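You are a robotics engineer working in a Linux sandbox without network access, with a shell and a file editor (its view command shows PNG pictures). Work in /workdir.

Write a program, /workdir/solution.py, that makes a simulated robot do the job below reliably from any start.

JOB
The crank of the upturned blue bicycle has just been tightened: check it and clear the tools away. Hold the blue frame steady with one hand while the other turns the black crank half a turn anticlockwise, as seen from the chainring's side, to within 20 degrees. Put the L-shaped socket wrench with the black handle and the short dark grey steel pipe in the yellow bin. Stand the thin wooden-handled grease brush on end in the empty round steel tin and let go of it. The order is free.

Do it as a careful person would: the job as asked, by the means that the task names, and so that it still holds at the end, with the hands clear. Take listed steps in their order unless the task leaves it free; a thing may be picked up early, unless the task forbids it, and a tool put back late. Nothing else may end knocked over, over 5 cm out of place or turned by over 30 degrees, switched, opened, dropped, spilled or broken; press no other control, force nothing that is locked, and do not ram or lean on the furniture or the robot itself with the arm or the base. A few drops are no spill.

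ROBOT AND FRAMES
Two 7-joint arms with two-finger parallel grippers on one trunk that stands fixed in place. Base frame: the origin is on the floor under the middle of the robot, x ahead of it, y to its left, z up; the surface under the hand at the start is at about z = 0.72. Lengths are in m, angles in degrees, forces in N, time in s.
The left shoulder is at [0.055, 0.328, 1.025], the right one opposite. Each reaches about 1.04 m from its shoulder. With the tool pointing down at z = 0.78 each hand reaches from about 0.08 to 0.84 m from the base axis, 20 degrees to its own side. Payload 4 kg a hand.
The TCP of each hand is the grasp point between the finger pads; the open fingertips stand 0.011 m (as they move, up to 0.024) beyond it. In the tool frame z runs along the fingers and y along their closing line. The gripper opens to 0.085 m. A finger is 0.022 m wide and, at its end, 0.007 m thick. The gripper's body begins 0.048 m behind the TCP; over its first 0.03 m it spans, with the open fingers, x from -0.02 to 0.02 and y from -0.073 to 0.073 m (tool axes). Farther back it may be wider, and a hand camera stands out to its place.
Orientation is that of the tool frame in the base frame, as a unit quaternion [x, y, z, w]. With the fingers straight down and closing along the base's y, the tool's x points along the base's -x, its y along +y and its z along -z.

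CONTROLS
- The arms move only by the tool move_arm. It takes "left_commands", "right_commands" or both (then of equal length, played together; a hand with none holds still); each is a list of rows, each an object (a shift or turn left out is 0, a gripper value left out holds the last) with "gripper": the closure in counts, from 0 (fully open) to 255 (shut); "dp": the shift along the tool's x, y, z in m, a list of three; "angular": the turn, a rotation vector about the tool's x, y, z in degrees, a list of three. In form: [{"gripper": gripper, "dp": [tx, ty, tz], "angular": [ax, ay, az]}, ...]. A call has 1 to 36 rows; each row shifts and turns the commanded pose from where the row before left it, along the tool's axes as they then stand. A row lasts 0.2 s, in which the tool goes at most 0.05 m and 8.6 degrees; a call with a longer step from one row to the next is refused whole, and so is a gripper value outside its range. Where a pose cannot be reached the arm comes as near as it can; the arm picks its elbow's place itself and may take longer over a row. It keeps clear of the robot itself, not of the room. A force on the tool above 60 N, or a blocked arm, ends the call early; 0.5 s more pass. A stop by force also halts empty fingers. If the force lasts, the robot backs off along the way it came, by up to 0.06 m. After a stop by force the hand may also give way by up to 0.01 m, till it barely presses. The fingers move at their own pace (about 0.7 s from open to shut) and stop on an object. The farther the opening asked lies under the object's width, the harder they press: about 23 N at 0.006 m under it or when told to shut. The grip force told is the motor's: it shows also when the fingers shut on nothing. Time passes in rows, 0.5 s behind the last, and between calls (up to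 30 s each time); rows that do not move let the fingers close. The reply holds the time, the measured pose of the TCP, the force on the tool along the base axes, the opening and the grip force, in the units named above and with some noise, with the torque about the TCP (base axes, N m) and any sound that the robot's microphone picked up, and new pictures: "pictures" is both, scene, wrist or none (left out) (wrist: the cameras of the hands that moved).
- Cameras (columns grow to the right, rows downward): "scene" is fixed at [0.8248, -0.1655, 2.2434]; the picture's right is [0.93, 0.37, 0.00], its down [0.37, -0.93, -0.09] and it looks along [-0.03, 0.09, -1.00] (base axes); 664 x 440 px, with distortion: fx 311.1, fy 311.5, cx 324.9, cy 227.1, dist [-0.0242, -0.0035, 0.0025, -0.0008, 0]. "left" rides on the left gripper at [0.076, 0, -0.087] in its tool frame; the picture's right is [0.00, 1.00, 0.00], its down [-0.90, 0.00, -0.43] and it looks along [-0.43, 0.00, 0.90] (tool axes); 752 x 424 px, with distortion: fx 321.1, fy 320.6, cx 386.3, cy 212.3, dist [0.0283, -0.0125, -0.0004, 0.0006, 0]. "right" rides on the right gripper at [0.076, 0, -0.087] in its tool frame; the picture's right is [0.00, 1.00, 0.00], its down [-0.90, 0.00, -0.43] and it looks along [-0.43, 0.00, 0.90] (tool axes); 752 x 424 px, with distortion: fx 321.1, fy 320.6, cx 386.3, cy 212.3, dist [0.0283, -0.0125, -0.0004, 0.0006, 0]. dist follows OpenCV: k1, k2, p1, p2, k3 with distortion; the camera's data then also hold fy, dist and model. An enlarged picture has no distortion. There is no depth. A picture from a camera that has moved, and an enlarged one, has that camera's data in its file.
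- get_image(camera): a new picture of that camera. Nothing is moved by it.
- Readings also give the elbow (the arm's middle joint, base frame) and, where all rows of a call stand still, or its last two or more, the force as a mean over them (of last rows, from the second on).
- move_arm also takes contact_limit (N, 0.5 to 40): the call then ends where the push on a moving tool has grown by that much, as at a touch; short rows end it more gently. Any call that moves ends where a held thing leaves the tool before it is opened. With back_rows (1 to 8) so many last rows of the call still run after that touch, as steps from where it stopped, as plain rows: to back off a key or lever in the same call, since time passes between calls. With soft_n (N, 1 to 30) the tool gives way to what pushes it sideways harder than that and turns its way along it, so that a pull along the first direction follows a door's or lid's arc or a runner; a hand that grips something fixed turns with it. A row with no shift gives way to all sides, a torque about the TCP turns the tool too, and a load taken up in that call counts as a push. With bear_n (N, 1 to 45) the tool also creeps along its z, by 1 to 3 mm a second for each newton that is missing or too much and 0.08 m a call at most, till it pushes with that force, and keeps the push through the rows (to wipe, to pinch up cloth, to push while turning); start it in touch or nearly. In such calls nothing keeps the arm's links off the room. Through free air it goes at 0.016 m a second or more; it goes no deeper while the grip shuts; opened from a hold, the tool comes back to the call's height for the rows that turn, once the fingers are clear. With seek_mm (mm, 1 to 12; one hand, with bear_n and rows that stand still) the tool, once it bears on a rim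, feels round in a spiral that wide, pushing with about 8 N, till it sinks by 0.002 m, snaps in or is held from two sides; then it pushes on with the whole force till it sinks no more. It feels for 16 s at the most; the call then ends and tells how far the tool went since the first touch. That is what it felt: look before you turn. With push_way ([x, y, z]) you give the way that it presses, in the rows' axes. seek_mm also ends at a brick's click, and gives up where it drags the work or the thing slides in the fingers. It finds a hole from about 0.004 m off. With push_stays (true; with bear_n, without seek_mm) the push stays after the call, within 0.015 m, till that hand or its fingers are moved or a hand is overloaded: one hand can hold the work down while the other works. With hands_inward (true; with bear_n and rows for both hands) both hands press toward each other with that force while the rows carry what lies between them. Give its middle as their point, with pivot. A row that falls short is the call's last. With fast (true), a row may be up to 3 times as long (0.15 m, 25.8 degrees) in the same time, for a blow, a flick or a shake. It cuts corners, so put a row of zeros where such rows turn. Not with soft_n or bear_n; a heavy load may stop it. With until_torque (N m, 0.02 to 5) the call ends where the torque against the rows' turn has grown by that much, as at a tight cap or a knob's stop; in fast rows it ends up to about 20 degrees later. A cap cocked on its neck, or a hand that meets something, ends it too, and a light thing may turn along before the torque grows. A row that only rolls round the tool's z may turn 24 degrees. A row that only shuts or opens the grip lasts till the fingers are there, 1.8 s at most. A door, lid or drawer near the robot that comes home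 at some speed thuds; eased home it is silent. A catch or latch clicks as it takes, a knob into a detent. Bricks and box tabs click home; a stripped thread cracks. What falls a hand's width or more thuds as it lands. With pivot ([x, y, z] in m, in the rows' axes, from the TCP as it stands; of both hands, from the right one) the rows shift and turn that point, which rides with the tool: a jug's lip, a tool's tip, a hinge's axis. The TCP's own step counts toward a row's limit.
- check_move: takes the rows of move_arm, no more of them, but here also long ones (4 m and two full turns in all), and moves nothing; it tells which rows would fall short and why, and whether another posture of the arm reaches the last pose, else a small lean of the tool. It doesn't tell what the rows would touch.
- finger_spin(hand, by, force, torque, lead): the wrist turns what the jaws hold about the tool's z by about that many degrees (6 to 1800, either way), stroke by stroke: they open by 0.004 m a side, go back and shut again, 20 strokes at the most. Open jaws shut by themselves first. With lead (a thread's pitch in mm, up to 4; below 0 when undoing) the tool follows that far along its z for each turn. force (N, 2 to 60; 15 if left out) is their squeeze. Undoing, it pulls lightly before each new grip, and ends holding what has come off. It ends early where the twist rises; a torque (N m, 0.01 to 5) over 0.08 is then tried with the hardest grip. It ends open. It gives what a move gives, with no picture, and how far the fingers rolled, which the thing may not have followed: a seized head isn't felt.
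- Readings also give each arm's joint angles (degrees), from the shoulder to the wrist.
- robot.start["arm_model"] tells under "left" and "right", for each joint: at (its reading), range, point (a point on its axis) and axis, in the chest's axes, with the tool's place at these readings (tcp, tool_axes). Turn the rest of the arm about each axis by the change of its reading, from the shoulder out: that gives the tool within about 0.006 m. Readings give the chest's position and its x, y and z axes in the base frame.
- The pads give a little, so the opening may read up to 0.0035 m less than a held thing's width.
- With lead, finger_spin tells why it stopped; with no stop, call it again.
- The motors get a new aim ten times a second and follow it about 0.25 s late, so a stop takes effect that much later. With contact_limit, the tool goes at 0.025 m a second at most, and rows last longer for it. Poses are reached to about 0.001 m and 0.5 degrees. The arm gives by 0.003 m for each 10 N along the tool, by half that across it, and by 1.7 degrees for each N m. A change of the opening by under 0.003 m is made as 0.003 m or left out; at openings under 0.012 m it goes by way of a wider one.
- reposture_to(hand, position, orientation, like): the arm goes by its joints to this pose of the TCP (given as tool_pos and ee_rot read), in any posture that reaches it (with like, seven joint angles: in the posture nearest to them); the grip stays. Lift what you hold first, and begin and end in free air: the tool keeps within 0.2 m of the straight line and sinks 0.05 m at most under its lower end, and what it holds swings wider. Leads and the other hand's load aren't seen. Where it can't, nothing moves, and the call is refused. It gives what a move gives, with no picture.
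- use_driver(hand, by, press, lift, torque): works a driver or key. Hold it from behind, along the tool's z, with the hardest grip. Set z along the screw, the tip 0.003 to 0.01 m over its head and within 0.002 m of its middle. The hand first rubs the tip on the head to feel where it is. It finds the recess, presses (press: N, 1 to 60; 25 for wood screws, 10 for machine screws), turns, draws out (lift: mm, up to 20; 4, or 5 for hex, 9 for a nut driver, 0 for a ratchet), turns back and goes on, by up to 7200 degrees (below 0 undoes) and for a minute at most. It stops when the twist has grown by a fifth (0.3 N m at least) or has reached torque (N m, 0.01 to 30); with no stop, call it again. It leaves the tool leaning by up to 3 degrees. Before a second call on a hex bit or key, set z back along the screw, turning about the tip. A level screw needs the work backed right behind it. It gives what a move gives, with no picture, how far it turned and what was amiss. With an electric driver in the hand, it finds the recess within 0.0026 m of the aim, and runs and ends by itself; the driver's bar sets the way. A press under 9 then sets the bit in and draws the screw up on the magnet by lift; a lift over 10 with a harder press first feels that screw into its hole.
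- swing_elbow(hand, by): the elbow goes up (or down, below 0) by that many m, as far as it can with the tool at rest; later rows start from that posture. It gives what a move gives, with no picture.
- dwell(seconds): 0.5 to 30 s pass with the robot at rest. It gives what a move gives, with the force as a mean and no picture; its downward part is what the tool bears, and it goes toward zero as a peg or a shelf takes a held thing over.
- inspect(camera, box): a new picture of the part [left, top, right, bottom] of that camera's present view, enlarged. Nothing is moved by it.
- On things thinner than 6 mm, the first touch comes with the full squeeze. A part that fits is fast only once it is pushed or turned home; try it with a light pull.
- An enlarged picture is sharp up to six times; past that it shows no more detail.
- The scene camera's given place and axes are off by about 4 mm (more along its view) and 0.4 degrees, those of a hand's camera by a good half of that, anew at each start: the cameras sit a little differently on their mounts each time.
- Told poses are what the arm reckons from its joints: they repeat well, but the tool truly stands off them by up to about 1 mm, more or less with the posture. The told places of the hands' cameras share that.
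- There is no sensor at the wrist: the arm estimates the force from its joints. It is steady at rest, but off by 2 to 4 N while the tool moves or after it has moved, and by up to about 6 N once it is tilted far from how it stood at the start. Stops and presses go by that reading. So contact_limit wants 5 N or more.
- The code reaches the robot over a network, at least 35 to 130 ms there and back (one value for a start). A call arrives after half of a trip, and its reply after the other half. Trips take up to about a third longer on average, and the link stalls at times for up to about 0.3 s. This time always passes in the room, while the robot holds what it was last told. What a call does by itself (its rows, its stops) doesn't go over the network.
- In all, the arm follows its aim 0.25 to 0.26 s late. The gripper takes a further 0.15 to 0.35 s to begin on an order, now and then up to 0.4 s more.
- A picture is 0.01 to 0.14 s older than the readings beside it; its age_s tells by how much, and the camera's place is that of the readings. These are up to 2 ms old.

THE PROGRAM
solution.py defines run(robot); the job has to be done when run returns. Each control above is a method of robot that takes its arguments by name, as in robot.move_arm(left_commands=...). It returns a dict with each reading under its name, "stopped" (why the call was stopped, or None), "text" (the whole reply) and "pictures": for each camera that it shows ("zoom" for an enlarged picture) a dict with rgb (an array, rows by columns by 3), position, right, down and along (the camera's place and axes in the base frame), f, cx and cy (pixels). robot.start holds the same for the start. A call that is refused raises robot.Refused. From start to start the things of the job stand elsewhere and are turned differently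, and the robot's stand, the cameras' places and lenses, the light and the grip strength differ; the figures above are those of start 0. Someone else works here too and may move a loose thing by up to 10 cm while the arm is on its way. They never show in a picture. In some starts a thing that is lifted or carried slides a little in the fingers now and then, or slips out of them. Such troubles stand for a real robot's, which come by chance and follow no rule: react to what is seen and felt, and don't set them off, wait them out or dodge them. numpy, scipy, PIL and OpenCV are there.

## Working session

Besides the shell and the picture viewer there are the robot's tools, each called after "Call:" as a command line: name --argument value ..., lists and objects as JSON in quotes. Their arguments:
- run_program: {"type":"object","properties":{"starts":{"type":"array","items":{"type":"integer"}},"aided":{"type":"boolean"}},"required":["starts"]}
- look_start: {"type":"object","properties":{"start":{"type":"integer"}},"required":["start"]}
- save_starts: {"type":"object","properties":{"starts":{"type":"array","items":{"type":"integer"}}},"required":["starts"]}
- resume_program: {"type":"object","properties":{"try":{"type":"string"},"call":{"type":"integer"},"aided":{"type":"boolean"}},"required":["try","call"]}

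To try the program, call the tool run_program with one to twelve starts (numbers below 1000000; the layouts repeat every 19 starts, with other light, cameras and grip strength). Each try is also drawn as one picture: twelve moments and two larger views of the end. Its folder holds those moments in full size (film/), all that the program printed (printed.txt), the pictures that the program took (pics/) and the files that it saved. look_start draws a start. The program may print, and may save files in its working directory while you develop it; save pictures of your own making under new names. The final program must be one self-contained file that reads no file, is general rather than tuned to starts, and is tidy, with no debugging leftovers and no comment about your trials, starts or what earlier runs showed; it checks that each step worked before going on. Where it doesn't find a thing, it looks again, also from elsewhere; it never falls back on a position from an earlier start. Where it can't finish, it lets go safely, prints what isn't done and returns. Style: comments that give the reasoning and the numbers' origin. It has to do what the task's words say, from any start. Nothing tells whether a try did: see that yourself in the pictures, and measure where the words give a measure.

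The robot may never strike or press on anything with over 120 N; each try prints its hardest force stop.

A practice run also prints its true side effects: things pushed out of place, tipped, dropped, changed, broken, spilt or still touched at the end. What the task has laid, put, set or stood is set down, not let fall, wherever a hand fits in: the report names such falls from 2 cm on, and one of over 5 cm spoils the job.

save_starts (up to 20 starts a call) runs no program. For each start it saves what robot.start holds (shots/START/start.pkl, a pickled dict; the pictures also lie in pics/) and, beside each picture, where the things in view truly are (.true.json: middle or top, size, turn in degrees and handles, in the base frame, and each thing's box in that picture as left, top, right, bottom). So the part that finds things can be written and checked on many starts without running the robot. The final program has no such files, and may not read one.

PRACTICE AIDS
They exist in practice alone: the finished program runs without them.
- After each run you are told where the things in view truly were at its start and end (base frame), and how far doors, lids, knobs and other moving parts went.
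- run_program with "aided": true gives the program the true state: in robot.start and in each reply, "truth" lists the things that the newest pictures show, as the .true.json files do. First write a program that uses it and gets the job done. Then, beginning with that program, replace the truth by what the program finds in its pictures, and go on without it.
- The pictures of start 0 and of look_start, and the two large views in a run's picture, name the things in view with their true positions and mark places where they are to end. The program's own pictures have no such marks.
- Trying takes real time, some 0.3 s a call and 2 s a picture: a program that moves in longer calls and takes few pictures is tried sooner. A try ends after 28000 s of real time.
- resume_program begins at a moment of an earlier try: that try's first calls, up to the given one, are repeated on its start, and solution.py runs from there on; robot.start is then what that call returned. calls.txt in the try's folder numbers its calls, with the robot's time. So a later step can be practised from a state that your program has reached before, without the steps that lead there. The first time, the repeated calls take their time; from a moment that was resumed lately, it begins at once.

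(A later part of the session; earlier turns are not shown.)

```bash
cd /workdir/dev; cat p0_head.py p1_shapes.py
```

```text
"""Check the crank of the upturned bicycle and clear the tools away.

1. The left hand grips the down tube while the right carries the crank arm through half a turn.
2. The socket wrench and the pipe are laid on the floor of the yellow bin.
3. The grease brush is stood in the tin, bristles down and leaning on the rim.

Things are found with the hands' cameras, by fitting sketches of them to the pictures. Every step
begins with a look, and is repeated until that look shows it done: so a tool that has been moved, or
has slipped from the fingers, is simply found and taken again.
"""
import contextlib
import itertools

import cv2
import numpy as np
from scipy.spatial.transform import Rotation

FLOOR = 0.72            # the surface that everything stands on (given with the job)
X, Y, Z = np.eye(3)


class Trouble(Exception):
    """A step did not work out; the text says what was seen or felt."""


# ---------------------------------------------------------------- geometry
# Poses are 4 x 4 matrices, lengths are in m and angles in degrees.

def unit(v):
    return np.asarray(v, float) / np.linalg.norm(v, axis=-1, keepdims=True)


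def shift(x=0.0, y=0.0, z=0.0):
    pose = np.eye(4)
    pose[:3, 3] = x, y, z
    return pose


def turn(axis, degrees):
    pose = np.eye(4)
    pose[:3, :3] = Rotation.from_rotvec(np.radians(degrees) * axis).as_matrix()
    return pose


def aimed(origin, z_axis, y_axis):
    """The pose at origin with this z axis, and its y axis as near y_axis as can be."""
    z = unit(z_axis)
    x = unit(np.cross(y_axis, z))
    pose = shift(*origin)
    pose[:3, :3] = np.column_stack([x, np.cross(z, x), z])
    return pose


def placed(pose, points):
    """Points given in the frame(s) of pose, in the frame that pose is given in."""
    return np.asarray(points) @ np.swapaxes(pose[..., :3, :3], -1, -2) + pose[..., None, :3, 3]


def twist(a, b):
    """The rotation vector (degrees, in a's axes) that turns pose a into pose b."""
    return Rotation.from_matrix(a[:3, :3].T @ b[:3, :3]).as_rotvec(degrees=True)


def apart(a, b):
    """Distance and angle between two poses."""
    return np.linalg.norm(a[:3, 3] - b[:3, 3]), np.linalg.norm(twist(a, b))


def between(a, b, step, angle):
    """Evenly spaced poses after a up to b, at most step and angle apart."""
    distance, degrees = apart(a, b)
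    count = max(1, int(np.ceil(max(distance / step, degrees / angle))))
    way, vector = b[:3, 3] - a[:3, 3], twist(a, b)
    return [shift(*way * k / count) @ a @ turn(vector, k / count) for k in range(1, count + 1)]


def heading(pose):
    """The compass direction of a pose's x axis."""
    return np.degrees(np.arctan2(pose[1, 0], pose[0, 0]))


def wrapped(degrees):
    return (degrees + 180.0) % 360.0 - 180.0


inverse = np.linalg.inv


# ---------------------------------------------------------------- shapes
# The sizes below are those of the things themselves, read off enlarged pictures.
# Where each thing stands is always taken from the cameras.

class Solid:
    """A box with rounded edges; with half sizes of zero it is a rod or a ball."""

    def __init__(self, pose, half, radius=0.0):
        self.back, self.half, self.radius = inverse(pose), np.array(half), radius

    def distance(self, points):
        over = np.abs(points @ self.back[:3, :3].T + self.back[:3, 3]) - self.half
        return (np.linalg.norm(np.maximum(over, 0), axis=-1)
                + np.minimum(over.max(-1), 0) - self.radius)


def block(pose, low, high):
    low, high = np.array(low), np.array(high)
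    return Solid(pose @ shift(*(low + high) / 2), (high - low) / 2)


def rod(pose, a, b, radius):
    """A round bar from a to b (in the frame of pose) with its ends rounded inward."""
    a, b = np.array(a, float), np.array(b, float)
    half = max(np.linalg.norm(b - a) / 2 - radius / 2, 0.0)
    return Solid(pose @ aimed((a + b) / 2, b - a, np.eye(3)[np.abs(b - a).argmin()]),
                 (0, 0, half), radius)


def clearance(poses, balls, solids):
    """For each pose, the least gap between the balls (x, y, z, radius) on it and the solids."""
    centres = placed(np.asarray(poses), balls[:, :3])
    gaps = [solid.distance(centres) - balls[:, 3] for solid in solids]
    return np.min(gaps, axis=(0, -1)) if gaps else np.ones(centres.shape[:-2])


class Tool:
    """A long thing that lies on the floor, as round bars (from, to, radius) in its own frame.

    x runs along the first bar, which is the one to grip; holds are the places along it where
    the fingers may go, the best one first, and weight tells how much it matters to keep to that.
    """

    def __init__(self, name, bars, holds, weight):
        self.name, self.bars, self.holds, self.weight = name, bars, holds, weight
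        self.radius = bars[0][2]
        self.balls = np.array([
            [*point, radius] for a, b, radius in bars
            for point in np.linspace(a + radius / 2 * unit(np.subtract(b, a)),
                                     b - radius / 2 * unit(np.subtract(b, a)),
                                     2 + int(np.linalg.norm(np.subtract(b, a)) / 0.02))])

    def __str__(self):
        return self.name

    def solids(self, pose):
        return [rod(pose, *bar) for bar in self.bars]


# Handle, shaft, then head, shank and socket, which stand off sideways along +y. It balances
# near the handle's inner end.
WRENCH = Tool("socket wrench",
              [((-0.0975, 0, 0), (0.0165, 0, 0), 0.0102), ((0.0165, 0, 0), (0.0965, 0, 0), 0.0052),
               ((0.077, -0.0105, 0), (0.077, 0.0105, 0), 0.0105),
               ((0.077, 0.0105, 0), (0.077, 0.049, 0), 0.006),
               ((0.077, 0.049, 0), (0.077, 0.08, 0), 0.0105)],
              holds=(0.005, 0.0, -0.007, -0.014, -0.024), weight=4.0)
PIPE = Tool("steel pipe", [((-0.085, 0, 0), (0.085, 0, 0), 0.0128)],
            holds=(0.0, -0.01, 0.01, -0.02, 0.02, -0.03, 0.03), weight=2.0)
# Wooden handle, ferrule and bristles. Held by its upper end, it leaves the fingers well over the
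# tin's rim; the last three holds only serve to fetch it out of a corner.
BRUSH = Tool("grease brush",
             [((-0.0835, 0, 0), (0.034, 0, 0), 0.0065), ((0.034, 0, 0), (0.0565, 0, 0), 0.0076),
              ((0.0565, 0, 0), (0.0835, 0, 0), 0.0078)],
             holds=(-0.035, -0.045, -0.025, -0.055, -0.07, 0.0, 0.025, 0.05), weight=0.5)
TOOLS = WRENCH, PIPE, BRUSH

# The bin's frame lies on the floor under its middle, with x toward its low, open front.
BIN, BIN_HALF, BIN_TOP, BIN_LIP, BIN_FLOOR = "yellow bin", (0.1175, 0.075), 0.125, 0.062, 0.003
TIN, TIN_RADIUS, TIN_TOP, TIN_FLOOR = "steel tin", 0.042, 0.075, 0.002


def bin_solids(pose):
    """Side walls, their turned-in front edges, back wall, its ledge, and front lip."""
    (length, width), top = BIN_HALF, BIN_TOP
    return [block(pose, *corners) for corners in (
        ((-length, 0.071, 0), (length, width, top)), ((-length, -width, 0), (length, -0.071, top)),
        ((0.112, 0.061, 0), (length, width, top)), ((0.112, -width, 0), (length, -0.061, top)),
        ((-length, -width, 0), (-0.112, width, top)),
        ((-length, -width, 0.105), (-0.104, width, top)),
        ((0.111, -width, 0), (length, width, BIN_LIP)))]


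def tin_solids(pose):
    return [Solid(pose @ shift(z=0.033), (0, 0, 0.033), TIN_RADIUS + 0.001)]


# The bicycle's frame has its origin in the middle of the crank's spindle, x toward the rear,
# z up and y away from the chainring's side.
BIKE, SPINDLE_HEIGHT = "blue frame", 0.563
DOWN_TUBE = ((-0.09, -0.004, -0.053), (-0.44, -0.012, -0.259), 0.025)
BLUE_TUBES = [
    DOWN_TUBE,
    ((-0.004, 0, -0.09), (-0.01, 0, -0.35), 0.015),                         # seat tube
    ((-0.26, 0, -0.333), (-0.02, 0, -0.267), 0.019),                        # top tube, up to its bend
    ((0.089, -0.047, -0.032), (0.309, -0.052, -0.122), 0.012),              # chain stays
    ((0.091, 0.051, -0.028), (0.308, 0.089, -0.126), 0.012),
    ((0.019, -0.018, -0.263), (0.306, -0.067, -0.131), 0.008),              # seat stays
    ((0.02, 0.037, -0.266), (0.302, 0.087, -0.121), 0.008)]
BIKE_PARTS = [
    ((-0.46, 0, -0.342), (-0.26, 0, -0.33), 0.02),                          # rest of the top tube
    ((-0.46, 0, -0.24), (-0.485, 0, -0.37), 0.025),                         # head tube
    ((-0.14, 0, -0.52), (0.13, 0, -0.52), 0.065),                           # saddle
    ((-0.012, 0, -0.36), (-0.02, 0, -0.52), 0.016),                         # seat post
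    ((0.3, -0.08, -0.11), (0.46, -0.08, -0.11), 0.06),                      # derailleur
    ((-0.5, 0, -0.25), (-0.5, 0, 0.2), 0.1),                                # fork
    ((-0.48, -0.32, -0.52), (-0.48, 0.32, -0.52), 0.07)]                    # handlebar
CRANK_LENGTH, CRANK_OUT = 0.153, 0.072      # spindle to pedal eye; the arm's middle off the frame's
RING_RADIUS, RING_OUT = 0.081, 0.0525


def bike_solids(pose):
    return [rod(pose, *bar) for bar in BLUE_TUBES + BIKE_PARTS]


# The robot's own plate, the columns of its arms and its mast.
ROBOT_STAND = [block(np.eye(4), (-0.11, -0.47, 0.0), (0.175, 0.47, 0.745))] + [
    rod(np.eye(4), (x, y, 0.7), (x, y, top), 0.065)
    for x, y, top in ((0.06, 0.33, 1.1), (0.06, -0.33, 1.1), (-0.06, 0.0, 1.7))]


CAMERA = np.array([0.076, 0.0, -0.087])     # a hand camera's place in the tool's frame


def fingertip(opening):
    """How far the fingertips stand beyond the TCP: they swing on links 0.057 m long, from
    0.024 m when nearly shut to 0.011 m when open."""
    return 0.024 - 0.057 + np.sqrt(0.057 ** 2 - (opening / 2 - 0.0052) ** 2)


def hand_balls(opening):
    """The hand as balls (x, y, z, radius) in the tool's frame."""
    half, tip = opening / 2, fingertip(opening)
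    knuckle = 0.058 + 0.1 * half + 0.004 * (half / 0.0425) ** 2
    balls = [(0, 0, -0.075, 0.025), (0, 0, -0.125, 0.042), (-0.043, 0, -0.1, 0.022),
             (0.081, 0, -0.102, 0.021)]                                     # body and camera
    balls += [(0, 0, z, 0.047) for z in (-0.17, -0.22, -0.27, -0.31)]       # wrist
    for y in (-1, 1):
        balls += [(0.055, 0.028 * y, -0.155, 0.025), (0, 0.02 * y, -0.085, 0.022),
                  (0, y * (half + 0.016), tip - 0.051, 0.013),
                  (0, y * (half + 0.014 + knuckle) / 2, tip - 0.074, 0.011)]
        for x in (-1, 1):
            balls += [(0.0075 * x, y * (half + 0.0035), tip - 0.0035, 0.0035),
                      (0.008 * x, y * knuckle, tip - 0.097, 0.007)]
            balls += [(0.005 * x, y * (half + 0.0065), tip - back, 0.0065)
                      for back in (0.013, 0.024, 0.035)]
    return np.array(balls)
```

```bash
cd /workdir/dev; cat p3_eyes.py
```

```text
# ---------------------------------------------------------------- seeing
# Everything is found in one way: a sketch of the thing is laid into the picture, and shifted
# until its lines lie on the picture's edges. Edges outlast sun, shade and colour casts.

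def spot(point, axis=Z, side=0.0, front=0.0):
    """A point of a sketch. It stands off a bar's axis by side across the line of sight and by
    front along it, which gives the outline of a round bar from wherever it is seen."""
    return [*point, *axis, side, front]


def line(points, side=0.0):
    """Probes for an edge along these points: pairs of spots that show its direction."""
    axes = unit(np.gradient(np.array(points, float), axis=0))
    return [(spot(p, axis, side), spot(p + 0.001 * axis, axis, side)) for p, axis in zip(points, axes)]


def along(a, b, spacing=0.008):
    """Points on the way from a to b that keep off its ends."""
    count = max(2, round(np.linalg.norm(np.subtract(b, a)) / spacing))
    return np.linspace(a, b, 2 * count + 1)[1::2]


def circle(centre, radius, upright=False, count=36):
    """Points round a circle in the x-y plane or, if upright, in the x-z plane."""
    angles = np.linspace(0, 2 * np.pi, count, endpoint=False)[:, None]
    return centre + radius * (np.cos(angles) * X + np.sin(angles) * (Z if upright else Y))


def radial(centre, first, second, upright=False, count=24):
    """Probes that compare two circles about one centre."""
    circles = [circle(centre, radius, upright, count) for radius in (first, second)]
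    return [(spot(a), spot(b)) for a, b in zip(*circles)]


def sides(a, b, radius, spacing=0.008):
    """Probes for the two long edges of a round bar."""
    return line(along(a, b, spacing), radius) + line(along(a, b, spacing), -radius)


def end(a, b, radius):
    """Probes for the edge across the end b of a bar."""
    axis = unit(np.subtract(b, a))
    return [[spot(b, axis, radius * np.sin(angle), radius * np.cos(angle))
             for angle in (first, first + 0.05)] for first in np.linspace(-0.7, 0.7, 5)]


def beyond(a, b, radius):
    """Probes for sides that go on past the end b: a sign of something longer than the bar."""
    axis = unit(np.subtract(b, a))
    return sides(b + 0.008 * axis, b + 0.032 * axis, radius)


def across(a, b, first, second, spacing=0.016):
    """Probes that compare two places to either side of a bar's axis, all along it."""
    axis = unit(np.subtract(b, a))
    return [(spot(p, axis, way * first), spot(p, axis, way * second))
            for p in along(a, b, spacing) for way in (1, -1)]


def flanks(a, b, radius):
    """Probes that compare a bar with what lies to its left and right."""
    return across(a, b, radius / 2, radius + 0.004)


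# What a probe asks for, as weights on the maps that features() makes: an edge, yellow, or that its
# first spot be darker, warmer, yellower, greener or bluer than its second. A step in the logarithm
# of the colours by one over the weight counts as plain to see.
EDGE, YELLOW = np.eye(6)[[0, 2]]
DARKER, WARMER, YELLOWER, GREENER, BLUER = (np.array((0, 0, 0, *weights)) for weights in (
    (0, -5, 0), (7, 0, -7), (0, 12, -12), (-14, 14, 0), (-3, -3, 6)))
GRAIN = 0.014           # the floor's own speckle makes edges up to about this strong
UNSEEN = 0.3            # what a hidden probe counts for: about as much as a look-alike gets


class Sketch:
    """How a thing looks: parts of (weight, kind, probes), in the thing's own frame. A part with
    a negative weight is something that must not be there."""

    def __init__(self, *parts):
        self.probes = np.array([probe for _, _, probes in parts for probe in probes])
        self.kinds = np.array([kind for _, kind, probes in parts for _ in probes])
        self.weights = np.array([weight / len(probes) for weight, _, probes in parts for _ in probes])
        self.weights /= self.weights[self.weights > 0].sum()
        self.part = np.array([k for k, (_, _, probes) in enumerate(parts) for _ in probes])  # DEV

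    def spots(self, poses, eye):
        """Where the probes' spots are, for a batch of poses seen from eye."""
        flat = self.probes.reshape(-1, 8)
        points, axes = placed(poses, flat[:, :3]), flat[:, 3:6] @ poses[:, :3, :3].transpose(0, 2, 1)
        side = unit(np.cross(axes, points - eye))
        # Of the two halves of a bar's end, the one that sticks out farther makes the outline.
        front = np.cross(axes, side) * np.sign(((points - eye) * axes).sum(-1, keepdims=True))
        return points + flat[:, 6:7] * side + flat[:, 7:] * front


def features(rgb):
    """Six maps of a picture: two for edges, one for yellow, and the logarithm of each colour.

    An edge is kept as a vector of twice its angle, so that it does not matter which side is the
    brighter. Its length is near 1 on any sharp edge, and small on speckle and on soft shading.
    """
    # The logarithm makes a step the same in sun and shade; the 25 keeps dark grain from growing.
    log = np.log(cv2.GaussianBlur(rgb.astype(np.float32), (0, 0), 0.8) + 25)
    gx, gy = (cv2.Sobel(log, -1, *order, scale=1 / 8) for order in ((1, 0), (0, 1)))
    slope = np.sqrt((gx * gx + gy * gy).mean(-1)) + 1e-6
    crest = np.maximum(slope - 0.8 * cv2.GaussianBlur(slope, (0, 0), 2.5), 0)
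    scale = crest / np.hypot(cv2.dilate(crest, np.ones((3, 3), np.uint8)), GRAIN) / slope ** 2
    # Green over blue: about 0.1 on concrete, 0.25 on wood, and 0.4 or more on the yellow bin.
    yellow = np.clip((log[..., 1] - log[..., 2] - 0.22) / 0.15, -1, 1)
    cosine, sine = (gy * gy - gx * gx).mean(-1), -2 * (gx * gy).mean(-1)
    return np.dstack([cosine * scale, sine * scale, yellow, log])


class View:
    """One picture, with the place that it was taken from."""

    def __init__(self, picture, offset=np.zeros(3)):
        self.picture = picture
        self.eye = picture["position"] + offset
        self.axes = np.column_stack([picture[axis] for axis in ("right", "down", "along")])
        self.free = np.ones(picture["rgb"].shape[:2], np.float32)
        self.free[[0, 1, -2, -1]] = self.free[:, [0, 1, -2, -1]] = 0
        self.maps = {0: features(picture["rgb"])}

    def project(self, points):
        """The pixels of points in the base frame; what is not before the lens goes far outside."""
        camera = self.picture
        x, y, z = np.moveaxis((points - self.eye) @ self.axes, -1, 0)
        ahead = z > 0.5 * np.hypot(x, y)        # up to 63 degrees off axis: past the picture's corners
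        x, y = np.where(ahead, x, 0) / z, np.where(ahead, y, 0) / z
        k1, k2, p1, p2, k3 = camera.get("dist", np.zeros(5))
        r2 = x * x + y * y
        gain = 1 + r2 * (k1 + r2 * (k2 + r2 * k3))
        fx, fy = camera["f"], camera.get("fy", camera["f"])
        u = camera["cx"] + fx * (x * gain + 2 * p1 * x * y + p2 * (r2 + 2 * x * x))
        v = camera["cy"] + fy * (y * gain + 2 * p2 * x * y + p1 * (r2 + 2 * y * y))
        return np.stack([np.where(ahead, u, -1000), v], -1).astype(np.float32)

    def cover(self, points):
        """Leave out the part of the picture that a convex body with these corners hides."""
        pixels = self.project(np.array(points))
        pixels = pixels[pixels[:, 0] > -1000].round().astype(np.int32)
        if len(pixels):
            cv2.fillConvexPoly(self.free, cv2.convexHull(pixels), 0)

    def cover_hand(self, hand, opening):
        """Each finger is a pad with a knuckle behind it, and links that spread from there."""
        half, tip = opening / 2, fingertip(opening)
        for way in (1, -1):
            pad = itertools.product((-0.013, 0.013), (half - 0.002, half + 0.016), (tip + 0.002, -0.045))
            links = [*itertools.product((-0.015, 0.018), (half - 0.002, half + 0.04), (tip - 0.038,)),
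                     *itertools.product((-0.015, 0.018), (0.009, 0.075), (-0.07,))]
            for corners in (pad, links):
                self.cover(placed(hand, np.array(list(corners)) * (1, way, 1)))

    def cover_tool(self, tool, pose):
        for a, b, radius in tool.bars:
            box = (radius + 0.002) * np.array(list(itertools.product((-0.9, 0.9), repeat=3)))
            self.cover(placed(pose, np.vstack([a + box, b + box])))

    def read(self, image, points):
        return cv2.remap(image, self.project(points), None, cv2.INTER_LINEAR)

    def match(self, sketch, poses, reach=0.0):
        """For each pose: how well the sketch fits (1 at best), and the share of it that is in view.
        With a reach (m), edges that far off count too."""
        spots = sketch.spots(poses, self.eye)
        pixels = self.project(spots)
        spread = reach * self.picture["f"] / np.linalg.norm(poses[0, :3, 3] - self.eye)
        blur = 2 ** round(np.log2(spread / 2)) if spread > 1.5 else 0
        if blur not in self.maps:
            self.maps[blur] = cv2.GaussianBlur(self.maps[0], (0, 0), blur)
            self.maps[blur][..., :2] *= np.hypot(1, blur / 1.5)     # blur thins an edge by that much
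        values = cv2.remap(self.maps[blur], pixels, None, cv2.INTER_LINEAR)
        free = cv2.remap(self.free, pixels, None, cv2.INTER_LINEAR)
        first, second, seen = values[:, ::2], values[:, 1::2], free[:, ::2] * free[:, 1::2]
        dx, dy = np.moveaxis(pixels[:, 1::2] - pixels[:, ::2], -1, 0)
        doubled = 2 * np.arctan2(dy, dx)
        edge = first[..., 0] * np.cos(doubled) + first[..., 1] * np.sin(doubled)
        marks = (sketch.kinds[:, 0] * edge + sketch.kinds[:, 2] * first[..., 2]
                 + np.tanh(((first - second)[..., 3:] * sketch.kinds[:, 3:]).sum(-1)))
        marks = np.where(sketch.weights > 0, marks, np.maximum(marks, 0))
        self.marks = marks; self.seen = seen  # DEV
        weights = np.abs(sketch.weights)
        return (marks * seen) @ sketch.weights, seen @ weights / weights.sum()

    def from_above(self, image, xs, ys, height):
        """An image in the picture's pixels as a map of the level plane at this height, and where
        that map is good: in view, and seen at no more than 55 degrees from overhead."""
        points = np.stack([*np.meshgrid(xs, ys), np.full((len(ys), len(xs)), height)], -1)
        steep = unit(self.eye - points)[..., 2] > np.cos(np.radians(55))
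        return self.read(image, points), steep & (self.read(self.free, points) > 0.99)


def merits(views, sketch, poses, reach=0.0):
    """For each pose: how well the sketch fits the views as a whole, and the share that is in view."""
    batches = np.array_split(np.asarray(poses), 1 + len(poses) // 1000)     # to spare memory
    scores, shares = np.mean([np.hstack([view.match(sketch, batch, reach) for batch in batches])
                              for view in views], axis=0)
    return scores + UNSEEN * (1 - shares), shares


def likeliest(views, sketch, poses, reach, count):
    return np.asarray(poses)[np.argsort(-merits(views, sketch, poses, reach)[0])[:count]]


def fit(views, sketch, poses, steps, halvings=5):
    """Shift and turn each of the poses, in its own frame and by ever smaller steps (x, y, z, and
    degrees about them), to where the sketch fits the views best. The worse half drops out after
    each round. Returns the best pose, its merit, and the share of the sketch that is in view."""
    poses = begun = np.array(poses)
    ways = np.array(list(itertools.product(*[(0, -step, step) if step else (0,) for step in steps])))
    for level in range(halvings):
        moves = np.tile(np.eye(4), (len(ways), 1, 1))
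        moves[:, :3, 3] = ways[:, :3] / 2 ** level
        moves[:, :3, :3] = Rotation.from_rotvec(ways[:, 3:] / 2 ** level, degrees=True).as_matrix()
        reach = max(steps[:3]) / 2 ** level if level < halvings - 1 else 0
        for _ in range(6):
            trials = poses[:, None] @ moves
            worth, shares = np.reshape(merits(views, sketch, trials.reshape(-1, 4, 4), reach),
                                       (2, len(poses), -1))
            # A shift has to be worth something, so that a pose stays as it is in any direction
            # that the picture says nothing about.
            moved = np.abs((inverse(begun)[:, None] @ trials)[..., :3, 3]).sum(-1) / max(steps[:3])
            index = np.arange(len(poses)), (worth - 0.01 * moved).argmax(1)
            poses = trials[index]
            if not index[1].any():
                break
        order = np.argsort(-worth[index])[:max(len(poses) // 2, 3)]
        poses, begun, worth, shares = (a[order] for a in (poses, begun, worth[index], shares[index]))
    return poses[0], worth[0], shares[0]


def in_view(merit, share):
    """How well the part of a sketch that is in view fits."""
    return (merit - UNSEEN * (1 - share)) / max(share, 0.01)


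# ---------------------------------------------------------------- what lies on the floor

def sketch_wrench():
    (butt, neck, radius), (_, _, thin), _, shank, socket = WRENCH.bars
    handle, shaft = (neck, butt, radius), (neck, (0.066, 0, 0), thin)
    # A hard shadow has the same outline. But the handle is bluish all across, and the head is
    # darker than the shank.
    head = [(spot((x, 0.006, 0.005)), spot((x, 0.016, 0.005))) for x in (0.075, 0.079)]
    return Sketch((2.5, EDGE, sides(*handle)), (1.5, EDGE, sides(*shaft)),
                  (1.5, EDGE, sides(*shank)), (1, EDGE, sides(*socket)),
                  (0.6, EDGE, end(*handle)), (0.4, EDGE, end(*socket)),
                  (1.5, DARKER / 2, flanks(*handle) + flanks(*shaft)), (1, DARKER, head),
                  (1.5, 2 * BLUER, flanks(*handle)), (-1, 2 * BLUER, across(neck, butt, 0, 0.007)),
                  (-1, EDGE, beyond(*handle)), (-1, EDGE, sides(*shaft[:2], radius)),
                  (-2, YELLOW, across(neck, butt, 0.003, 0)))


def sketch_pipe():
    (a, b, radius), = PIPE.bars
    # Unlike its shadow it is greenish, and darker at its sides than along its middle.
    return Sketch((4, EDGE, sides(a, b, radius)), (2, EDGE, end(a, b, radius) + end(b, a, radius)),
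                  (1, DARKER, across(a, b, radius - 0.002, radius + 0.002)),
                  (1, DARKER, across(a, b, radius - 0.002, 0.002)), (2, GREENER, flanks(a, b, radius)),
                  (-2, EDGE, beyond(a, b, radius) + beyond(b, a, radius)))


def sketch_brush():
    (butt, neck, radius), ferrule, bristles = BRUSH.bars
    handle = neck, butt, radius
    # The bare metal of the ferrule, between wood and reddish bristles, tells which end is which.
    band = [(spot(x * X), spot(0.046 * X)) for x in (0.022, 0.07)]
    return Sketch((3, EDGE, sides(*handle)), (1.5, EDGE, sides(*ferrule) + sides(*bristles)),
                  (1, EDGE, end(*handle) + end(*bristles)), (0.7, WARMER, flanks(*handle)),
                  (1.5, YELLOWER, flanks(*handle)), (2, WARMER, band),
                  (-1.5, EDGE, beyond(*handle) + beyond(*bristles)),
                  (-3, YELLOW, across(ferrule[0], bristles[1], 0.004, 0)))


def sketch_bin():
    def outline(x, y, z, corners):
        corners = np.multiply(corners, (x, y, z))
        return [probe for a, b in zip(corners, corners[1:]) for probe in line(along(a, b, 0.015))]

    rim, front = [(1, 1, 1), (-1, 1, 1), (-1, -1, 1), (1, -1, 1)], [(1, -1, 1), (1, 1, 1)]
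    x, y = np.subtract(BIN_HALF, 0.002)
    # The side walls stand out beyond the low lip, which tells the front from the back.
    tips = [probe for side in (0.0715, -0.0715)
            for probe in line(along((0.09, side, BIN_TOP), (x, side, BIN_TOP)))]
    return Sketch((4, EDGE, outline(x, y, BIN_TOP, rim)), (1, EDGE, outline(x, y, BIN_LIP, front)),
                  (1.5, EDGE, outline(0.111, 0.069, BIN_FLOOR, rim + rim[:1])),
                  (1.5, YELLOW, outline(0.108, 0.065, BIN_TOP - 0.005, rim)), (1, YELLOW, tips))


def sketch_tin():
    # Rim and floor together tell it from lids and rings. A jar's lid of the same width has an
    # orange wall, too; the tin's is plain steel.
    return Sketch((3, EDGE, line(circle(TIN_TOP * Z, TIN_RADIUS - 0.001))),
                  (2, EDGE, line(circle(TIN_FLOOR * Z, TIN_RADIUS - 0.0015))),
                  (-2, YELLOW, radial(TIN_TOP * Z, TIN_RADIUS - 0.003, TIN_RADIUS)))


# For each thing: its sketch, and the merit that it needs. That is about the most that anything else
# on a workshop floor gets from the sketch; the thing itself gets 0.1 to 0.3 more.
LOOKS = {WRENCH: (sketch_wrench(), 0.48), PIPE: (sketch_pipe(), 0.48), BRUSH: (sketch_brush(), 0.53),
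         BIN: (sketch_bin(), 0.47), TIN: (sketch_tin(), 0.36)}
SURE = 0.06             # a thing that fits this much better than that needs no second look


def guesses(view, sketch, resting, level, yaws):
    """Poses worth a closer look, for a thing that has the pose resting at the base's origin. The
    edges of its sketch that lie level high in its frame are slid over a map of that plane."""
    cell, half = 0.0025, 60
    xs, ys = np.arange(0.15, 1.05, cell), np.arange(-0.85, 0.85, cell)
    rgb, good = view.from_above(view.picture["rgb"], xs, ys, resting[2, 3] + level)
    if not good.any():
        return []
    left, top, width, height = cv2.boundingRect(good.astype(np.uint8))
    part = np.s_[top:top + height, left:left + width]
    maps = cv2.GaussianBlur(features(rgb[part])[..., :3] * good[part][..., None], (0, 0), 1.0)
    maps = cv2.copyMakeBorder(maps, half, half, half, half, cv2.BORDER_CONSTANT)
    used = (np.abs(sketch.probes[:, 0, 2] - level) < 0.01) & sketch.kinds[:, :3].any(1)
    edge, _, yellow = sketch.kinds[used, :3].T
    poses = []
    for yaw in yaws:
        turned = turn(Z, yaw) @ resting
        spots = sketch.spots(turned[None], 100 * Z)[0].reshape(-1, 2, 3)[used]
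        dx, dy = unit(spots[:, 1, :2] - spots[:, 0, :2]).T
        wanted = np.column_stack([edge * (dx * dx - dy * dy), edge * 2 * dx * dy, yellow])
        score = np.zeros((height, width), np.float32)
        for (u, v), weights in zip((spots[:, 0, :2] / cell).round().astype(int) + half,
                                   wanted * sketch.weights[used, None]):
            score += cv2.transform(maps[v:v + height, u:u + width], weights[None])
        peaks = np.flatnonzero((score == cv2.dilate(score, np.ones((7, 7), np.uint8))) & (score > 0))
        poses += [shift(xs[left + k % width], ys[top + k // width]) @ turned
                  for k in peaks[np.argsort(-score.flat[peaks])[:40]]]
    return poses


def find(thing, view, near=None):
    """The best pose for a thing on the floor, and by how much it fits better than a look-alike
    would. Near a pose where it is expected, it may be largely hidden and needs less proof."""
    sketch, needed = LOOKS[thing]
    steps = np.array((0.004, 0.004, 0, 0, 0, 0 if thing == TIN else 3))
    resting = shift(z=FLOOR + (thing.radius if isinstance(thing, Tool) else 0))
    level, turns = {BIN: (BIN_TOP, 360), TIN: (TIN_TOP, 1), PIPE: (0, 180)}.get(thing, (0, 360))
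    poses = [pose for side_up in ((0, 180) if thing is WRENCH else (0,))
             for pose in guesses(view, sketch, resting @ turn(X, side_up), level, range(0, turns, 5))]
    rough = []          # each a pose, the share of the sketch that must be in view, and a credit
    if poses:
        best, _, _ = fit([view], sketch, likeliest([view], sketch, poses, 0.004, 24), steps)
        rough.append((best, 0.85, 0))
    if near is not None:
        lying = shift(*near[:2, 3]) @ turn(Z, heading(near)) @ resting
        rough.append((lying @ turn(X, 180 if near[2, 2] < 0 else 0), 0.2, SURE))
    found = [(None, -1)]
    for guess, least_share, credit in rough:
        # From all round it, because the shadow beside a thing makes a second, poorer fit.
        around = [guess @ shift(y=aside) @ turn(Z, askew)
                  for aside in (0, -0.006, 0.006) for askew in (0, -4, 4)]
        pose, merit, share = fit([view], sketch, around, steps / 2, 4)
        find.dbg.append((pose, merit, share))  # DEV
        if share > least_share:
            found.append((pose, in_view(merit, share) + credit - needed))
    print('  find', thing, *['| %s %d %.2f %.2f' % (p[:2, 3].round(4).tolist(), round(heading(p)), in_view(m, s), s) for p, m, s in find.dbg[-len(rough):]])  # DEV
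    return max(found, key=lambda entry: entry[1])
find.dbg = []  # DEV


def find_standing(views, tin):
    """The pose of the brush where it stands in the tin, or None. Only its handle shows. It takes
    views from two sides, since in one alone anything that lies behind the tin can stand in for it."""
    butt, _, radius = BRUSH.bars[0]
    handle = (0, 0, 0), butt, radius
    sketch = Sketch((3, EDGE, sides(*handle)), (0.7, EDGE, end(*handle)),
                    (1, WARMER, flanks(*handle)), (1, YELLOWER, flanks(*handle)))
    room, length = TIN_RADIUS - radius, BRUSH.bars[-1][1][0]
    feet = [foot for off, count in ((0, 1), (room / 2, 6), (room, 12))
            for foot in circle(TIN_FLOOR * Z, off, count=count)]
    poses = [tin @ aimed(foot, rim - foot, Y) @ turn(Y, 90) @ shift(-length)
             for foot in feet for rim in circle(TIN_TOP * Z, room, count=48)]
    pose, _, _ = fit(views, sketch, likeliest(views, sketch, poses, 0.006, 12),
                     (0, 0.003, 0.003, 0, 2, 2), 4)
    find_standing.dbg = pose, [merits([view], sketch, [pose])[0][0] for view in views]  # DEV
    # An empty tin, or a handle that is hidden, gets about UNSEEN; the handle gets twice that.
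    return pose if all(merits([view], sketch, [pose])[0][0] > 0.48 for view in views) else None


def sketch_held(tool):
    """What shows how far a held tool has slid: the edges that run across it."""
    a, b, radius = tool.bars[0]
    if tool is PIPE:
        return Sketch((2, EDGE, end(a, b, radius) + end(b, a, radius)),
                      (-1, EDGE, beyond(a, b, radius) + beyond(b, a, radius)))
    if tool is WRENCH:
        # The black handle and head stand out to both sides of the thin shaft.
        shoulders = [(spot((x + 0.0025 * way, y, 0)), spot((x - 0.0025 * way, y, 0)))
                     for x, way in ((0.0165, -1), (0.0665, 1), (0.0875, -1)) for y in (-0.008, 0.008)]
        return Sketch((2, DARKER / 2, shoulders), (1, EDGE, sides(*tool.bars[3], 0.004)))
    # The ferrule's two borders, on its upper face.
    borders = [probe for x in (0.033, 0.0545)
               for probe in line(along((x, -0.005, 0.005), (x, 0.005, 0.005), 0.002))]
    band = [(spot((outer, 0, 0.005)), spot((inner, 0, 0.005)))
            for outer, inner in ((0.028, 0.038), (0.06, 0.05))]
    return Sketch((2, EDGE, borders), (1, EDGE, end(b, a, radius)), (2, WARMER, band))


def find_hold(tool, view, hand, hold):
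    """How a tool lies in the fingers. The pads leave it free to slide along itself only."""
    slides = np.arange(-0.05, 0.051, 0.001)
    holds = np.array([hold @ shift(slide) for slide in slides])
    worth, shares = merits([view], sketch_held(tool), hand @ holds, 0.002)
    # A change has to show clearly in the picture to be believed.
    best = (worth - np.minimum(20 * np.abs(slides), 0.08)).argmax()
    print('  hold', tool, slides[best].round(3), worth[best].round(2), worth[50].round(2))  # DEV
    return holds[best] if in_view(worth[best], shares[best]) > 0.45 else hold


class FloorMap:
    """How crowded the floor is before the robot, by the edges in the latest picture of each spot."""

    CELL = 0.005
    XS, YS = np.arange(0.2, 0.8, CELL), np.arange(-0.4, 0.4, CELL)

    def __init__(self):
        self.edges = np.ones((len(self.YS), len(self.XS)), np.float32)      # unseen counts as full

    def add(self, view):
        strength = cv2.blur(np.linalg.norm(view.maps[0][..., :2], axis=-1), (15, 15))
        edges, good = view.from_above(strength, self.XS, self.YS, FLOOR)
        self.edges[good] = edges[good]

    def crowding(self, points):
        """For each row of points, the most edges within 0.03 m of any of them (0 to 1)."""
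        cells = ((points[..., :2] - (self.XS[0], self.YS[0])) / self.CELL).astype(np.float32)
        nearby = cv2.dilate(self.edges, np.ones((13, 13), np.uint8))
        return cv2.remap(nearby, cells, None, cv2.INTER_NEAREST, borderValue=1).max(1)


# ---------------------------------------------------------------- the bicycle

def sketch_frame():
    """The blue tubes, the black chainring and the bright bolt in its middle."""
    ring, bolt = -RING_OUT * Y, -0.078 * Y
    return Sketch((4, EDGE, [probe for tube in BLUE_TUBES for probe in sides(*tube, 0.02)]),
                  (3, BLUER, [probe for a, b, radius in BLUE_TUBES
                              for probe in across(a, b, 0, radius + 0.015, 0.04)]),
                  (3, EDGE, line(circle(ring, RING_RADIUS, True))),
                  (1.5, DARKER, radial(ring, RING_RADIUS - 0.008, RING_RADIUS + 0.008, True)),
                  (1, EDGE, line(circle(bolt, 0.0075, True, 12))),
                  (0.5, DARKER / 3, radial(bolt, 0.011, 0.003, True, 8)))


def sketch_crank():
    """The crank pointing along x: its arm, the pedal's eye, and the chainring's five bright bolts."""
    arm = (0.03, -CRANK_OUT, 0), (CRANK_LENGTH - 0.015, -CRANK_OUT, 0), 0.0105
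    eye = np.array([CRANK_LENGTH, -0.0815, 0])
    bolts = [probe for bolt in placed(turn(Y, -20), circle(-0.055 * Y, 0.072, True, 5))
             for probe in radial(bolt, 0.006, 0, True, 4)]
    return Sketch((3, EDGE, sides(*arm)), (1.5, EDGE, line(circle(eye, 0.0155, True, 16))),
                  (2, DARKER / 2, across((RING_RADIUS, -CRANK_OUT, 0), arm[1], 0.007, 0.016)),
                  (1.5, DARKER / 2, bolts))


def find_frame(views):
    """The bicycle's pose, anywhere within reach ahead with the chainring toward the robot, or None."""
    sketch = sketch_frame()
    places = np.array([shift(x, y, FLOOR + SPINDLE_HEIGHT) for x in np.arange(0.7, 1.25, 0.03)
                       for y in np.arange(-0.36, 0.4, 0.03)])
    poses = np.vstack([places @ turn(Z, yaw) for yaw in range(-126, -50, 6)])
    pose, merit, share = fit(views, sketch, likeliest(views, sketch, poses, 0.02, 16),
                             (0.012, 0.012, 0, 0, 0, 2))
    return pose if share > 0.6 and in_view(merit, share) > 0.4 else None


def find_crank(views, bike):
    """From close by: the bicycle's exact pose and the crank's angle, or None."""
    bike, merit, share = fit(views, sketch_frame(), [bike], (0.004, 0.004, 0.004, 0, 0, 1), 4)
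    angles = np.arange(0, 360, 0.5)
    worth, shares = merits(views, sketch_crank(), [bike @ turn(Y, -angle) for angle in angles])
    best = worth.argmax()
    find_crank.dbg = worth[best], worth[np.abs(wrapped(angles - angles[best])) > 10].max()  # DEV
    if in_view(merit, share) > 0.4 and in_view(worth[best], shares[best]) > 0.35:
        return bike, angles[best]
    return None


# ---------------------------------------------------------------- the hands' own cameras

def camera_offset(picture, hand):
    """A hand's camera sits some 3 mm off its told place. The open fingertips in its picture
    show by how much, in the tool's axes."""
    # The grey plate on the camera's side of each fingertip, and the far edge of its pad.
    plate = [(0.011, 0.044, -0.0264), (0.011, 0.044, 0.008),
             (0.011, 0.0493, 0.008), (0.011, 0.0493, -0.0264)]
    edges = [*zip(plate, plate[1:] + plate[:1]), ((-0.0105, 0.0427, -0.022), (-0.0105, 0.0427, 0.004))]
    sketch = Sketch(*[(1, EDGE, line(along(a, b, 0.003) * (1, way, 1)))
                      for a, b in edges for way in (1, -1)])
    near = [hand @ shift(*corner) for corner in itertools.product((-0.003, 0.003), repeat=3)]
    pose, merit, share = fit([View(picture)], sketch, near, (0.002, 0.002, 0.002, 0, 0, 0))
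    return -(inverse(hand) @ pose)[:3, 3] if in_view(merit, share) > 0.45 else np.zeros(3)
```

```bash
cd /workdir/dev; cat p2_arm.py shim.py inject.py
```

```text
# ---------------------------------------------------------------- arms

class Chain:
    """The kinematics of one arm, for whole batches of postures (joint angles in radians)."""

    # First guesses: elbow up or swung to either side, wrist bent either way, hand at three rolls.
    SEEDS = np.radians([(15 + swing, 35, swing, 85, 0, bend, roll) for swing in (0, -55, 55)
                        for bend in (55, -45) for roll in (0, -110, 110)])

    def __init__(self, start, side):
        model = start["arm_model"][side]
        chest = shift(*start["chest position"])
        chest[:3, :3] = np.transpose(start["chest axes"])
        self.zero = np.radians(model["at"])
        self.low, self.high = np.radians(model["range"]).T
        self.points = placed(chest, model["point"])
        self.axes = unit(np.array(model["axis"]) @ chest[:3, :3].T)
        self.tool = chest @ aimed(model["tcp"], model["tool_axes"][2], model["tool_axes"][1])
        self.skew = np.array([np.cross(np.eye(3), axis) for axis in self.axes])

    def forward(self, q):
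        """The tool's poses, and a point on each joint's axis with that axis."""
        rot, offset = np.tile(np.eye(3), (len(q), 1, 1)), np.zeros((len(q), 3))
        points, axes = np.empty((2, len(q), 7, 3))
        for j, skew in enumerate(self.skew):
            points[:, j], axes[:, j] = rot @ self.points[j] + offset, rot @ self.axes[j]
            angle = (q[:, j] - self.zero[j])[:, None, None]
            rot = rot @ (np.eye(3) + np.sin(angle) * skew + (1 - np.cos(angle)) * (skew @ skew))
            offset = points[:, j] - rot @ self.points[j]
        motion = np.tile(np.eye(4), (len(q), 1, 1))
        motion[:, :3, :3], motion[:, :3, 3] = rot, offset
        return motion @ self.tool, points, axes

    def solve(self, goals, q, rounds=20):
        """Damped least squares from q to the goals: the postures, and which of them got there."""
        lever = 0.3                     # m for each radian: about the hand's length
        for _ in range(rounds):
            tool, points, axes = self.forward(q)
            swing = Rotation.from_matrix(goals[..., :3, :3] @ tool[:, :3, :3].transpose(0, 2, 1))
            error = np.hstack([goals[..., :3, 3] - tool[:, :3, 3], lever * swing.as_rotvec()])
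            rates = np.concatenate([np.cross(axes, tool[:, None, :3, 3] - points), lever * axes], 2)
            normal = rates.transpose(0, 2, 1) @ rates + 1e-4 * np.eye(6)
            step = (rates @ np.linalg.solve(normal, error[..., None]))[..., 0]
            step *= 0.5 / np.maximum(np.abs(step).max(1, keepdims=True), 0.5)
            q = np.clip(q + step, self.low + 0.15, self.high - 0.15)    # 9 degrees of reserve
        return q, np.linalg.norm(error, axis=1) < 1e-3

    def strain(self, q):
        """How awkward postures are: 0 is easy; about 1 is a joint at its limit or a straight wrist,
        which cannot turn every way. An elbow that sinks toward the floor's things is ruled out."""
        room = np.degrees(np.minimum(q - self.low, self.high - q))
        elbow = self.forward(q)[1][:, 3, 2]
        straight_wrist = np.clip(1 - np.degrees(np.abs(q[:, 5])) / 30, 0, 1)
        return (1.5 * (np.clip(1 - room / 45, 0, 1) ** 2).sum(1) + 1.5 * straight_wrist ** 2
                + 0.1 * (q[:, [2, 4]] ** 2).sum(1) + np.where(elbow < FLOOR + 0.28, np.inf, 0))

    def postures(self, paths, now=None):
        """For paths of equally many poses, each pose near the one before it: the posture to begin
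        each path with, and the worst strain along it (infinite if it is out of reach). Given the
        posture that the arm has now, those near it are preferred."""
        paths = np.asarray(paths)
        seeds = self.SEEDS if now is None else np.vstack([self.SEEDS, now])
        goals = np.repeat(paths, len(seeds), axis=0)
        first, reached = self.solve(goals[:, 0], np.tile(seeds, (len(paths), 1)))
        q, worst = first, self.strain(first)
        for k in range(1, paths.shape[1]):
            before = q
            q, there = self.solve(goals[:, k], q, 7)
            reached &= there & (np.abs(q - before).max(1) < 1.0)    # no flip of the wrist
            worst = np.maximum(worst, self.strain(q))
        if now is not None:
            worst += 0.15 * np.abs(first - now).sum(1)
        worst = np.where(reached, worst, np.inf).reshape(len(paths), -1)
        best = worst.argmin(1)
        return first.reshape(len(paths), -1, 7)[np.arange(len(paths)), best], worst.min(1)


class Lost(Trouble):
    """What the hand held has left its fingers."""

    def __init__(self, tool, place):
        super().__init__(f"the {tool} left the fingers")
        self.tool, self.place = tool, place


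class Arm:
    """One arm with its gripper, moved by poses in the base frame."""

    OPEN = 0.085

    def __init__(self, robot, side):
        self.robot, self.side = robot, side
        self.outward = 1 if side == "left" else -1
        self.chain = Chain(robot.start, side)
        self.held = self.hold = None    # the tool in the fingers, and its pose in the hand
        self.reading = robot.start
        self.aim = self.pose            # rows count from the pose last commanded
        self.tallest = BIN_TOP          # the highest thing on the floor that it has to cross
        self.offset = camera_offset(robot.start["pictures"][side], self.pose)

    @property
    def pose(self):
        pose = shift(*self.reading[self.side + "_tool_pos"])
        pose[:3, :3] = Rotation.from_quat(self.reading[self.side + "_ee_rot"]).as_matrix()
        return pose

    @property
    def joints(self):
        return np.radians(self.reading[self.side + "_joint angles"])

    @property
    def opening(self):
        return self.reading[self.side + "_opening"]

    def at(self, pose, distance=0.004, angle=2.0):
        off, turned = apart(self.pose, pose)
        return off < distance and turned < angle

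    def _feel_load(self):
        """Fingers that have lost their load shut on nothing."""
        if self.held and self.opening < self.held.radius:
            tool, self.held = self.held, None
            raise Lost(tool, self.pose @ self.hold)

    def _send(self, rows, aim, **options):
        """Play rows that end at aim. After a stop the robot goes on from where the hand stands."""
        try:
            self.reading = self.robot.move_arm(**{self.side + "_commands": rows}, **options)
        except self.robot.Refused as refusal:
            raise Trouble(f"a move was refused ({refusal})") from refusal
        self.aim = self.pose if self.reading["stopped"] else aim
        self._feel_load()
        return self.reading["stopped"]

    def move(self, way, step=0.04, angle=7.5, **options):
        """Go in straight lines through the poses of way. Returns why it stopped early, or None."""
        poses = [self.aim]
        for goal in way:
            poses += between(poses[-1], goal, step, angle)
        for first in range(0, len(poses) - 1, 36):                  # 36 rows to a call
            part = poses[first:first + 37]
            rows = [{"dp": (inverse(a) @ b)[:3, 3].tolist(), "angular": twist(a, b).tolist()}
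                    for a, b in zip(part, part[1:])]
            if stopped := self._send(rows, part[-1], **options):
                return stopped
        if not self.at(self.aim, 0.002, 1.0):                       # an outstretched arm lags
            if stopped := self._send([{}, {}], self.aim):
                return stopped
        if not self.at(self.aim, 0.003, 1.5):                       # it fell short, or gave way
            self.aim = self.pose
        return None

    def go(self, way, **options):
        """Move where nothing should be met, and make sure of arriving."""
        stopped = self.move(way, **options)
        if not stopped and not self.at(way[-1], 0.003, 1.5):
            stopped = self.move(way[-1:], **options)
        if stopped or not self.at(way[-1]):
            raise Trouble(f"the {self.side} hand did not get to its place ({stopped or 'out of reach'})")

    def grip(self, opening):
        """Set the opening (0.335 mm to a count); 0 presses with the whole force."""
        if opening and abs(opening - self.opening) < 0.002:
            return
        before = self.pose
        self._send([{"gripper": int(np.clip(round(255 - opening / 0.000335), 0, 255))}], self.aim)
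        if not self.at(before, 0.0015):     # closing fingers draw the hand onto a fixed thing
            self.aim = self.pose

    def look(self):
        """A new picture from this hand's camera. It also shows how the load lies in the fingers."""
        picture = self.robot.get_image(camera=self.side)["pictures"][self.side]
        view = View(picture, self.pose[:3, :3] @ self.offset)
        view.cover_hand(self.pose, self.opening)
        if self.held:
            self.hold = find_hold(self.held, view, self.pose, self.hold)
            view.cover_tool(self.held, self.pose @ self.hold)
        return view

    def reposture(self, pose, q):
        """Go to pose by the joints, into posture q. Returns whether the robot found a way."""
        try:
            self.reading = self.robot.reposture_to(
                hand=self.side, position=pose[:3, 3].tolist(), like=np.degrees(q).tolist(),
                orientation=Rotation.from_matrix(pose[:3, :3]).as_quat().tolist())
        except self.robot.Refused:
            return False
        arrived = not self.reading["stopped"] and self.at(pose, 0.01, 4)
        self.aim = pose if arrived else self.pose
        self._feel_load()
        return arrived

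    def raised(self, pose, q, level):
        """The pose lifted to level, and drawn in as far as an outstretched arm needs for that."""
        rise = max(level - pose[2, 3], 0)
        inward = unit((self.chain.points[1] - pose[:3, 3]) * (1, 1, 0))
        poses = np.array([shift(*rise * (Z + share * inward)) @ pose for share in (0, 0.25, 0.5, 0.8)])
        postures, reached = self.chain.solve(poses, np.tile(q, (len(poses), 1)))
        easy = reached & (postures[:, 3] > min(q[3], np.radians(25)) - 0.02)    # elbow still bent
        return poses[easy.argmax()]

    def rise(self, level, step):
        """Go up to level, if the hand is lower."""
        if self.aim[2, 3] < level - 0.002:
            self.go([self.raised(self.aim, self.joints, level)], step=step)

    def travel(self, goal, q=None):
        """Cross over everything on the floor to goal, and arrive in the posture q.

        The TCP goes straight, but the hand turns as it would if all joints ran evenly to q: that
        picks the way round that keeps the last joint off its limit.
        """
        if q is None:
            (q,), (strain,) = self.chain.postures([[goal]], self.joints)
            if np.isinf(strain):
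                raise Trouble(f"a place is out of the {self.side} arm's reach")
        # A move by the joints may sag by 0.05 m; a load may tip a little further than it was seen.
        level, step = FLOOR + self.tallest + 0.1, 0.04
        if self.held:
            load = placed(np.array([self.aim, goal]) @ self.hold, self.held.balls[:, :3])
            hanging = ([[self.aim[2, 3]], [goal[2, 3]]] - load[..., 2]).max()
            level, step = FLOOR + self.tallest + 0.05 + max(hanging, 0.035), 0.03
        self.rise(level, step)
        end = self.raised(goal, q, level)
        change = np.degrees(np.abs(q - self.joints).max())
        count = 1 + int(change / (25 if self.held else 60))
        postures = np.linspace(self.joints, q, count + 1)[1:]
        way = self.chain.forward(postures)[0]
        way[:, :3, 3] = np.linspace(self.aim[:3, 3], end[:3, 3], count + 1)[1:]
        way[-1] = end
        postures = self.chain.solve(way, postures)[0]
        if self.held or change < 45:
            # Rows are smooth, but the robot places the elbow itself; where that has strayed far
            # from the plan, it is put right at the end.
            stopped = self.move(way, step)
            if stopped:
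                raise Trouble(f"the {self.side} hand was stopped on its way ({stopped})")
            if not self.at(end, 0.02, 5) or np.degrees(np.abs(self.joints - postures[-1]).max()) > 50:
                self.reposture(end, postures[-1])
        else:
            # Hops by the joints, short enough to stay near the straight line.
            for pose, posture in zip(way, postures):
                self.reposture(pose, posture)
        if not np.allclose(self.aim, goal, atol=1e-4):
            self.go([goal], step=step)

import builtins as _b, pickle as _p, sys as _s, time as _t
_log=open('log.txt','w',buffering=1)
def print(*a):
    _b.print(*a,file=_log)
    if not str(a[0]).startswith(' '): _b.print(*a)
class Wrap:
    def __init__(s,r): s.r=r; s.start=r.start; s.Refused=r.Refused; s.n=0; s.v=0; s.last=r.start
    def __getattr__(s,name):
        def f(**kw):
            try: L=getattr(s.r,name)(**kw)
            except s.r.Refused as e:
                print('   #refused',name,e); raise
            s.n+=1
            if name=='get_image':
                s.v+=1; fr=_s._getframe(1); arm=fr.f_locals['self']; fr=fr.f_back; tag=fr.f_code.co_name+'<'+fr.f_back.f_code.co_name
                _p.dump(dict(pic=L['pictures'][arm.side],truth={t['name']:t for t in L.get('truth',[])},hand=arm.pose,opening=arm.opening,side=arm.side,tag=tag,held=str(arm.held) if arm.held else None,hold=arm.hold,offset=arm.offset),open('v%03d.pkl'%s.v,'wb'))
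                print('  view',s.v,tag,'cpu %.0f'%_t.process_time())
            if 'time_s' in L and 'left_tool_pos' in L:
                s.last=L
                h=kw.get('hand') or ('left' if 'left_commands' in kw else 'right')
                rows=kw.get(h+'_commands',[])
                print('   #%d t=%.0f %s %s n=%d%s'%(s.n,L['time_s'],name[:4],h[0],len(rows),' cl' if 'contact_limit' in kw else ''),L[h+'_tool_pos'],'q',' '.join('%d'%round(a) for a in L[h+'_joint angles']),'F',L[h+'_force'],'o',L[h+'_opening'],L[h+'_grip_force'],L['stopped'] or '',*[(k,L[k]) for k in L if 'sound' in k or 'short' in k or 'hear' in k])
            return L
        return f
def wrap(r): return Wrap(r)

_carry=Job.carry; _done=set()
def _c(self,arm,container,destination):
    p=_carry(self,arm,container,destination)
    if arm.held not in _done:
        _done.add(arm.held); raise Trouble('injected')
    return p
Job.carry=_c
```

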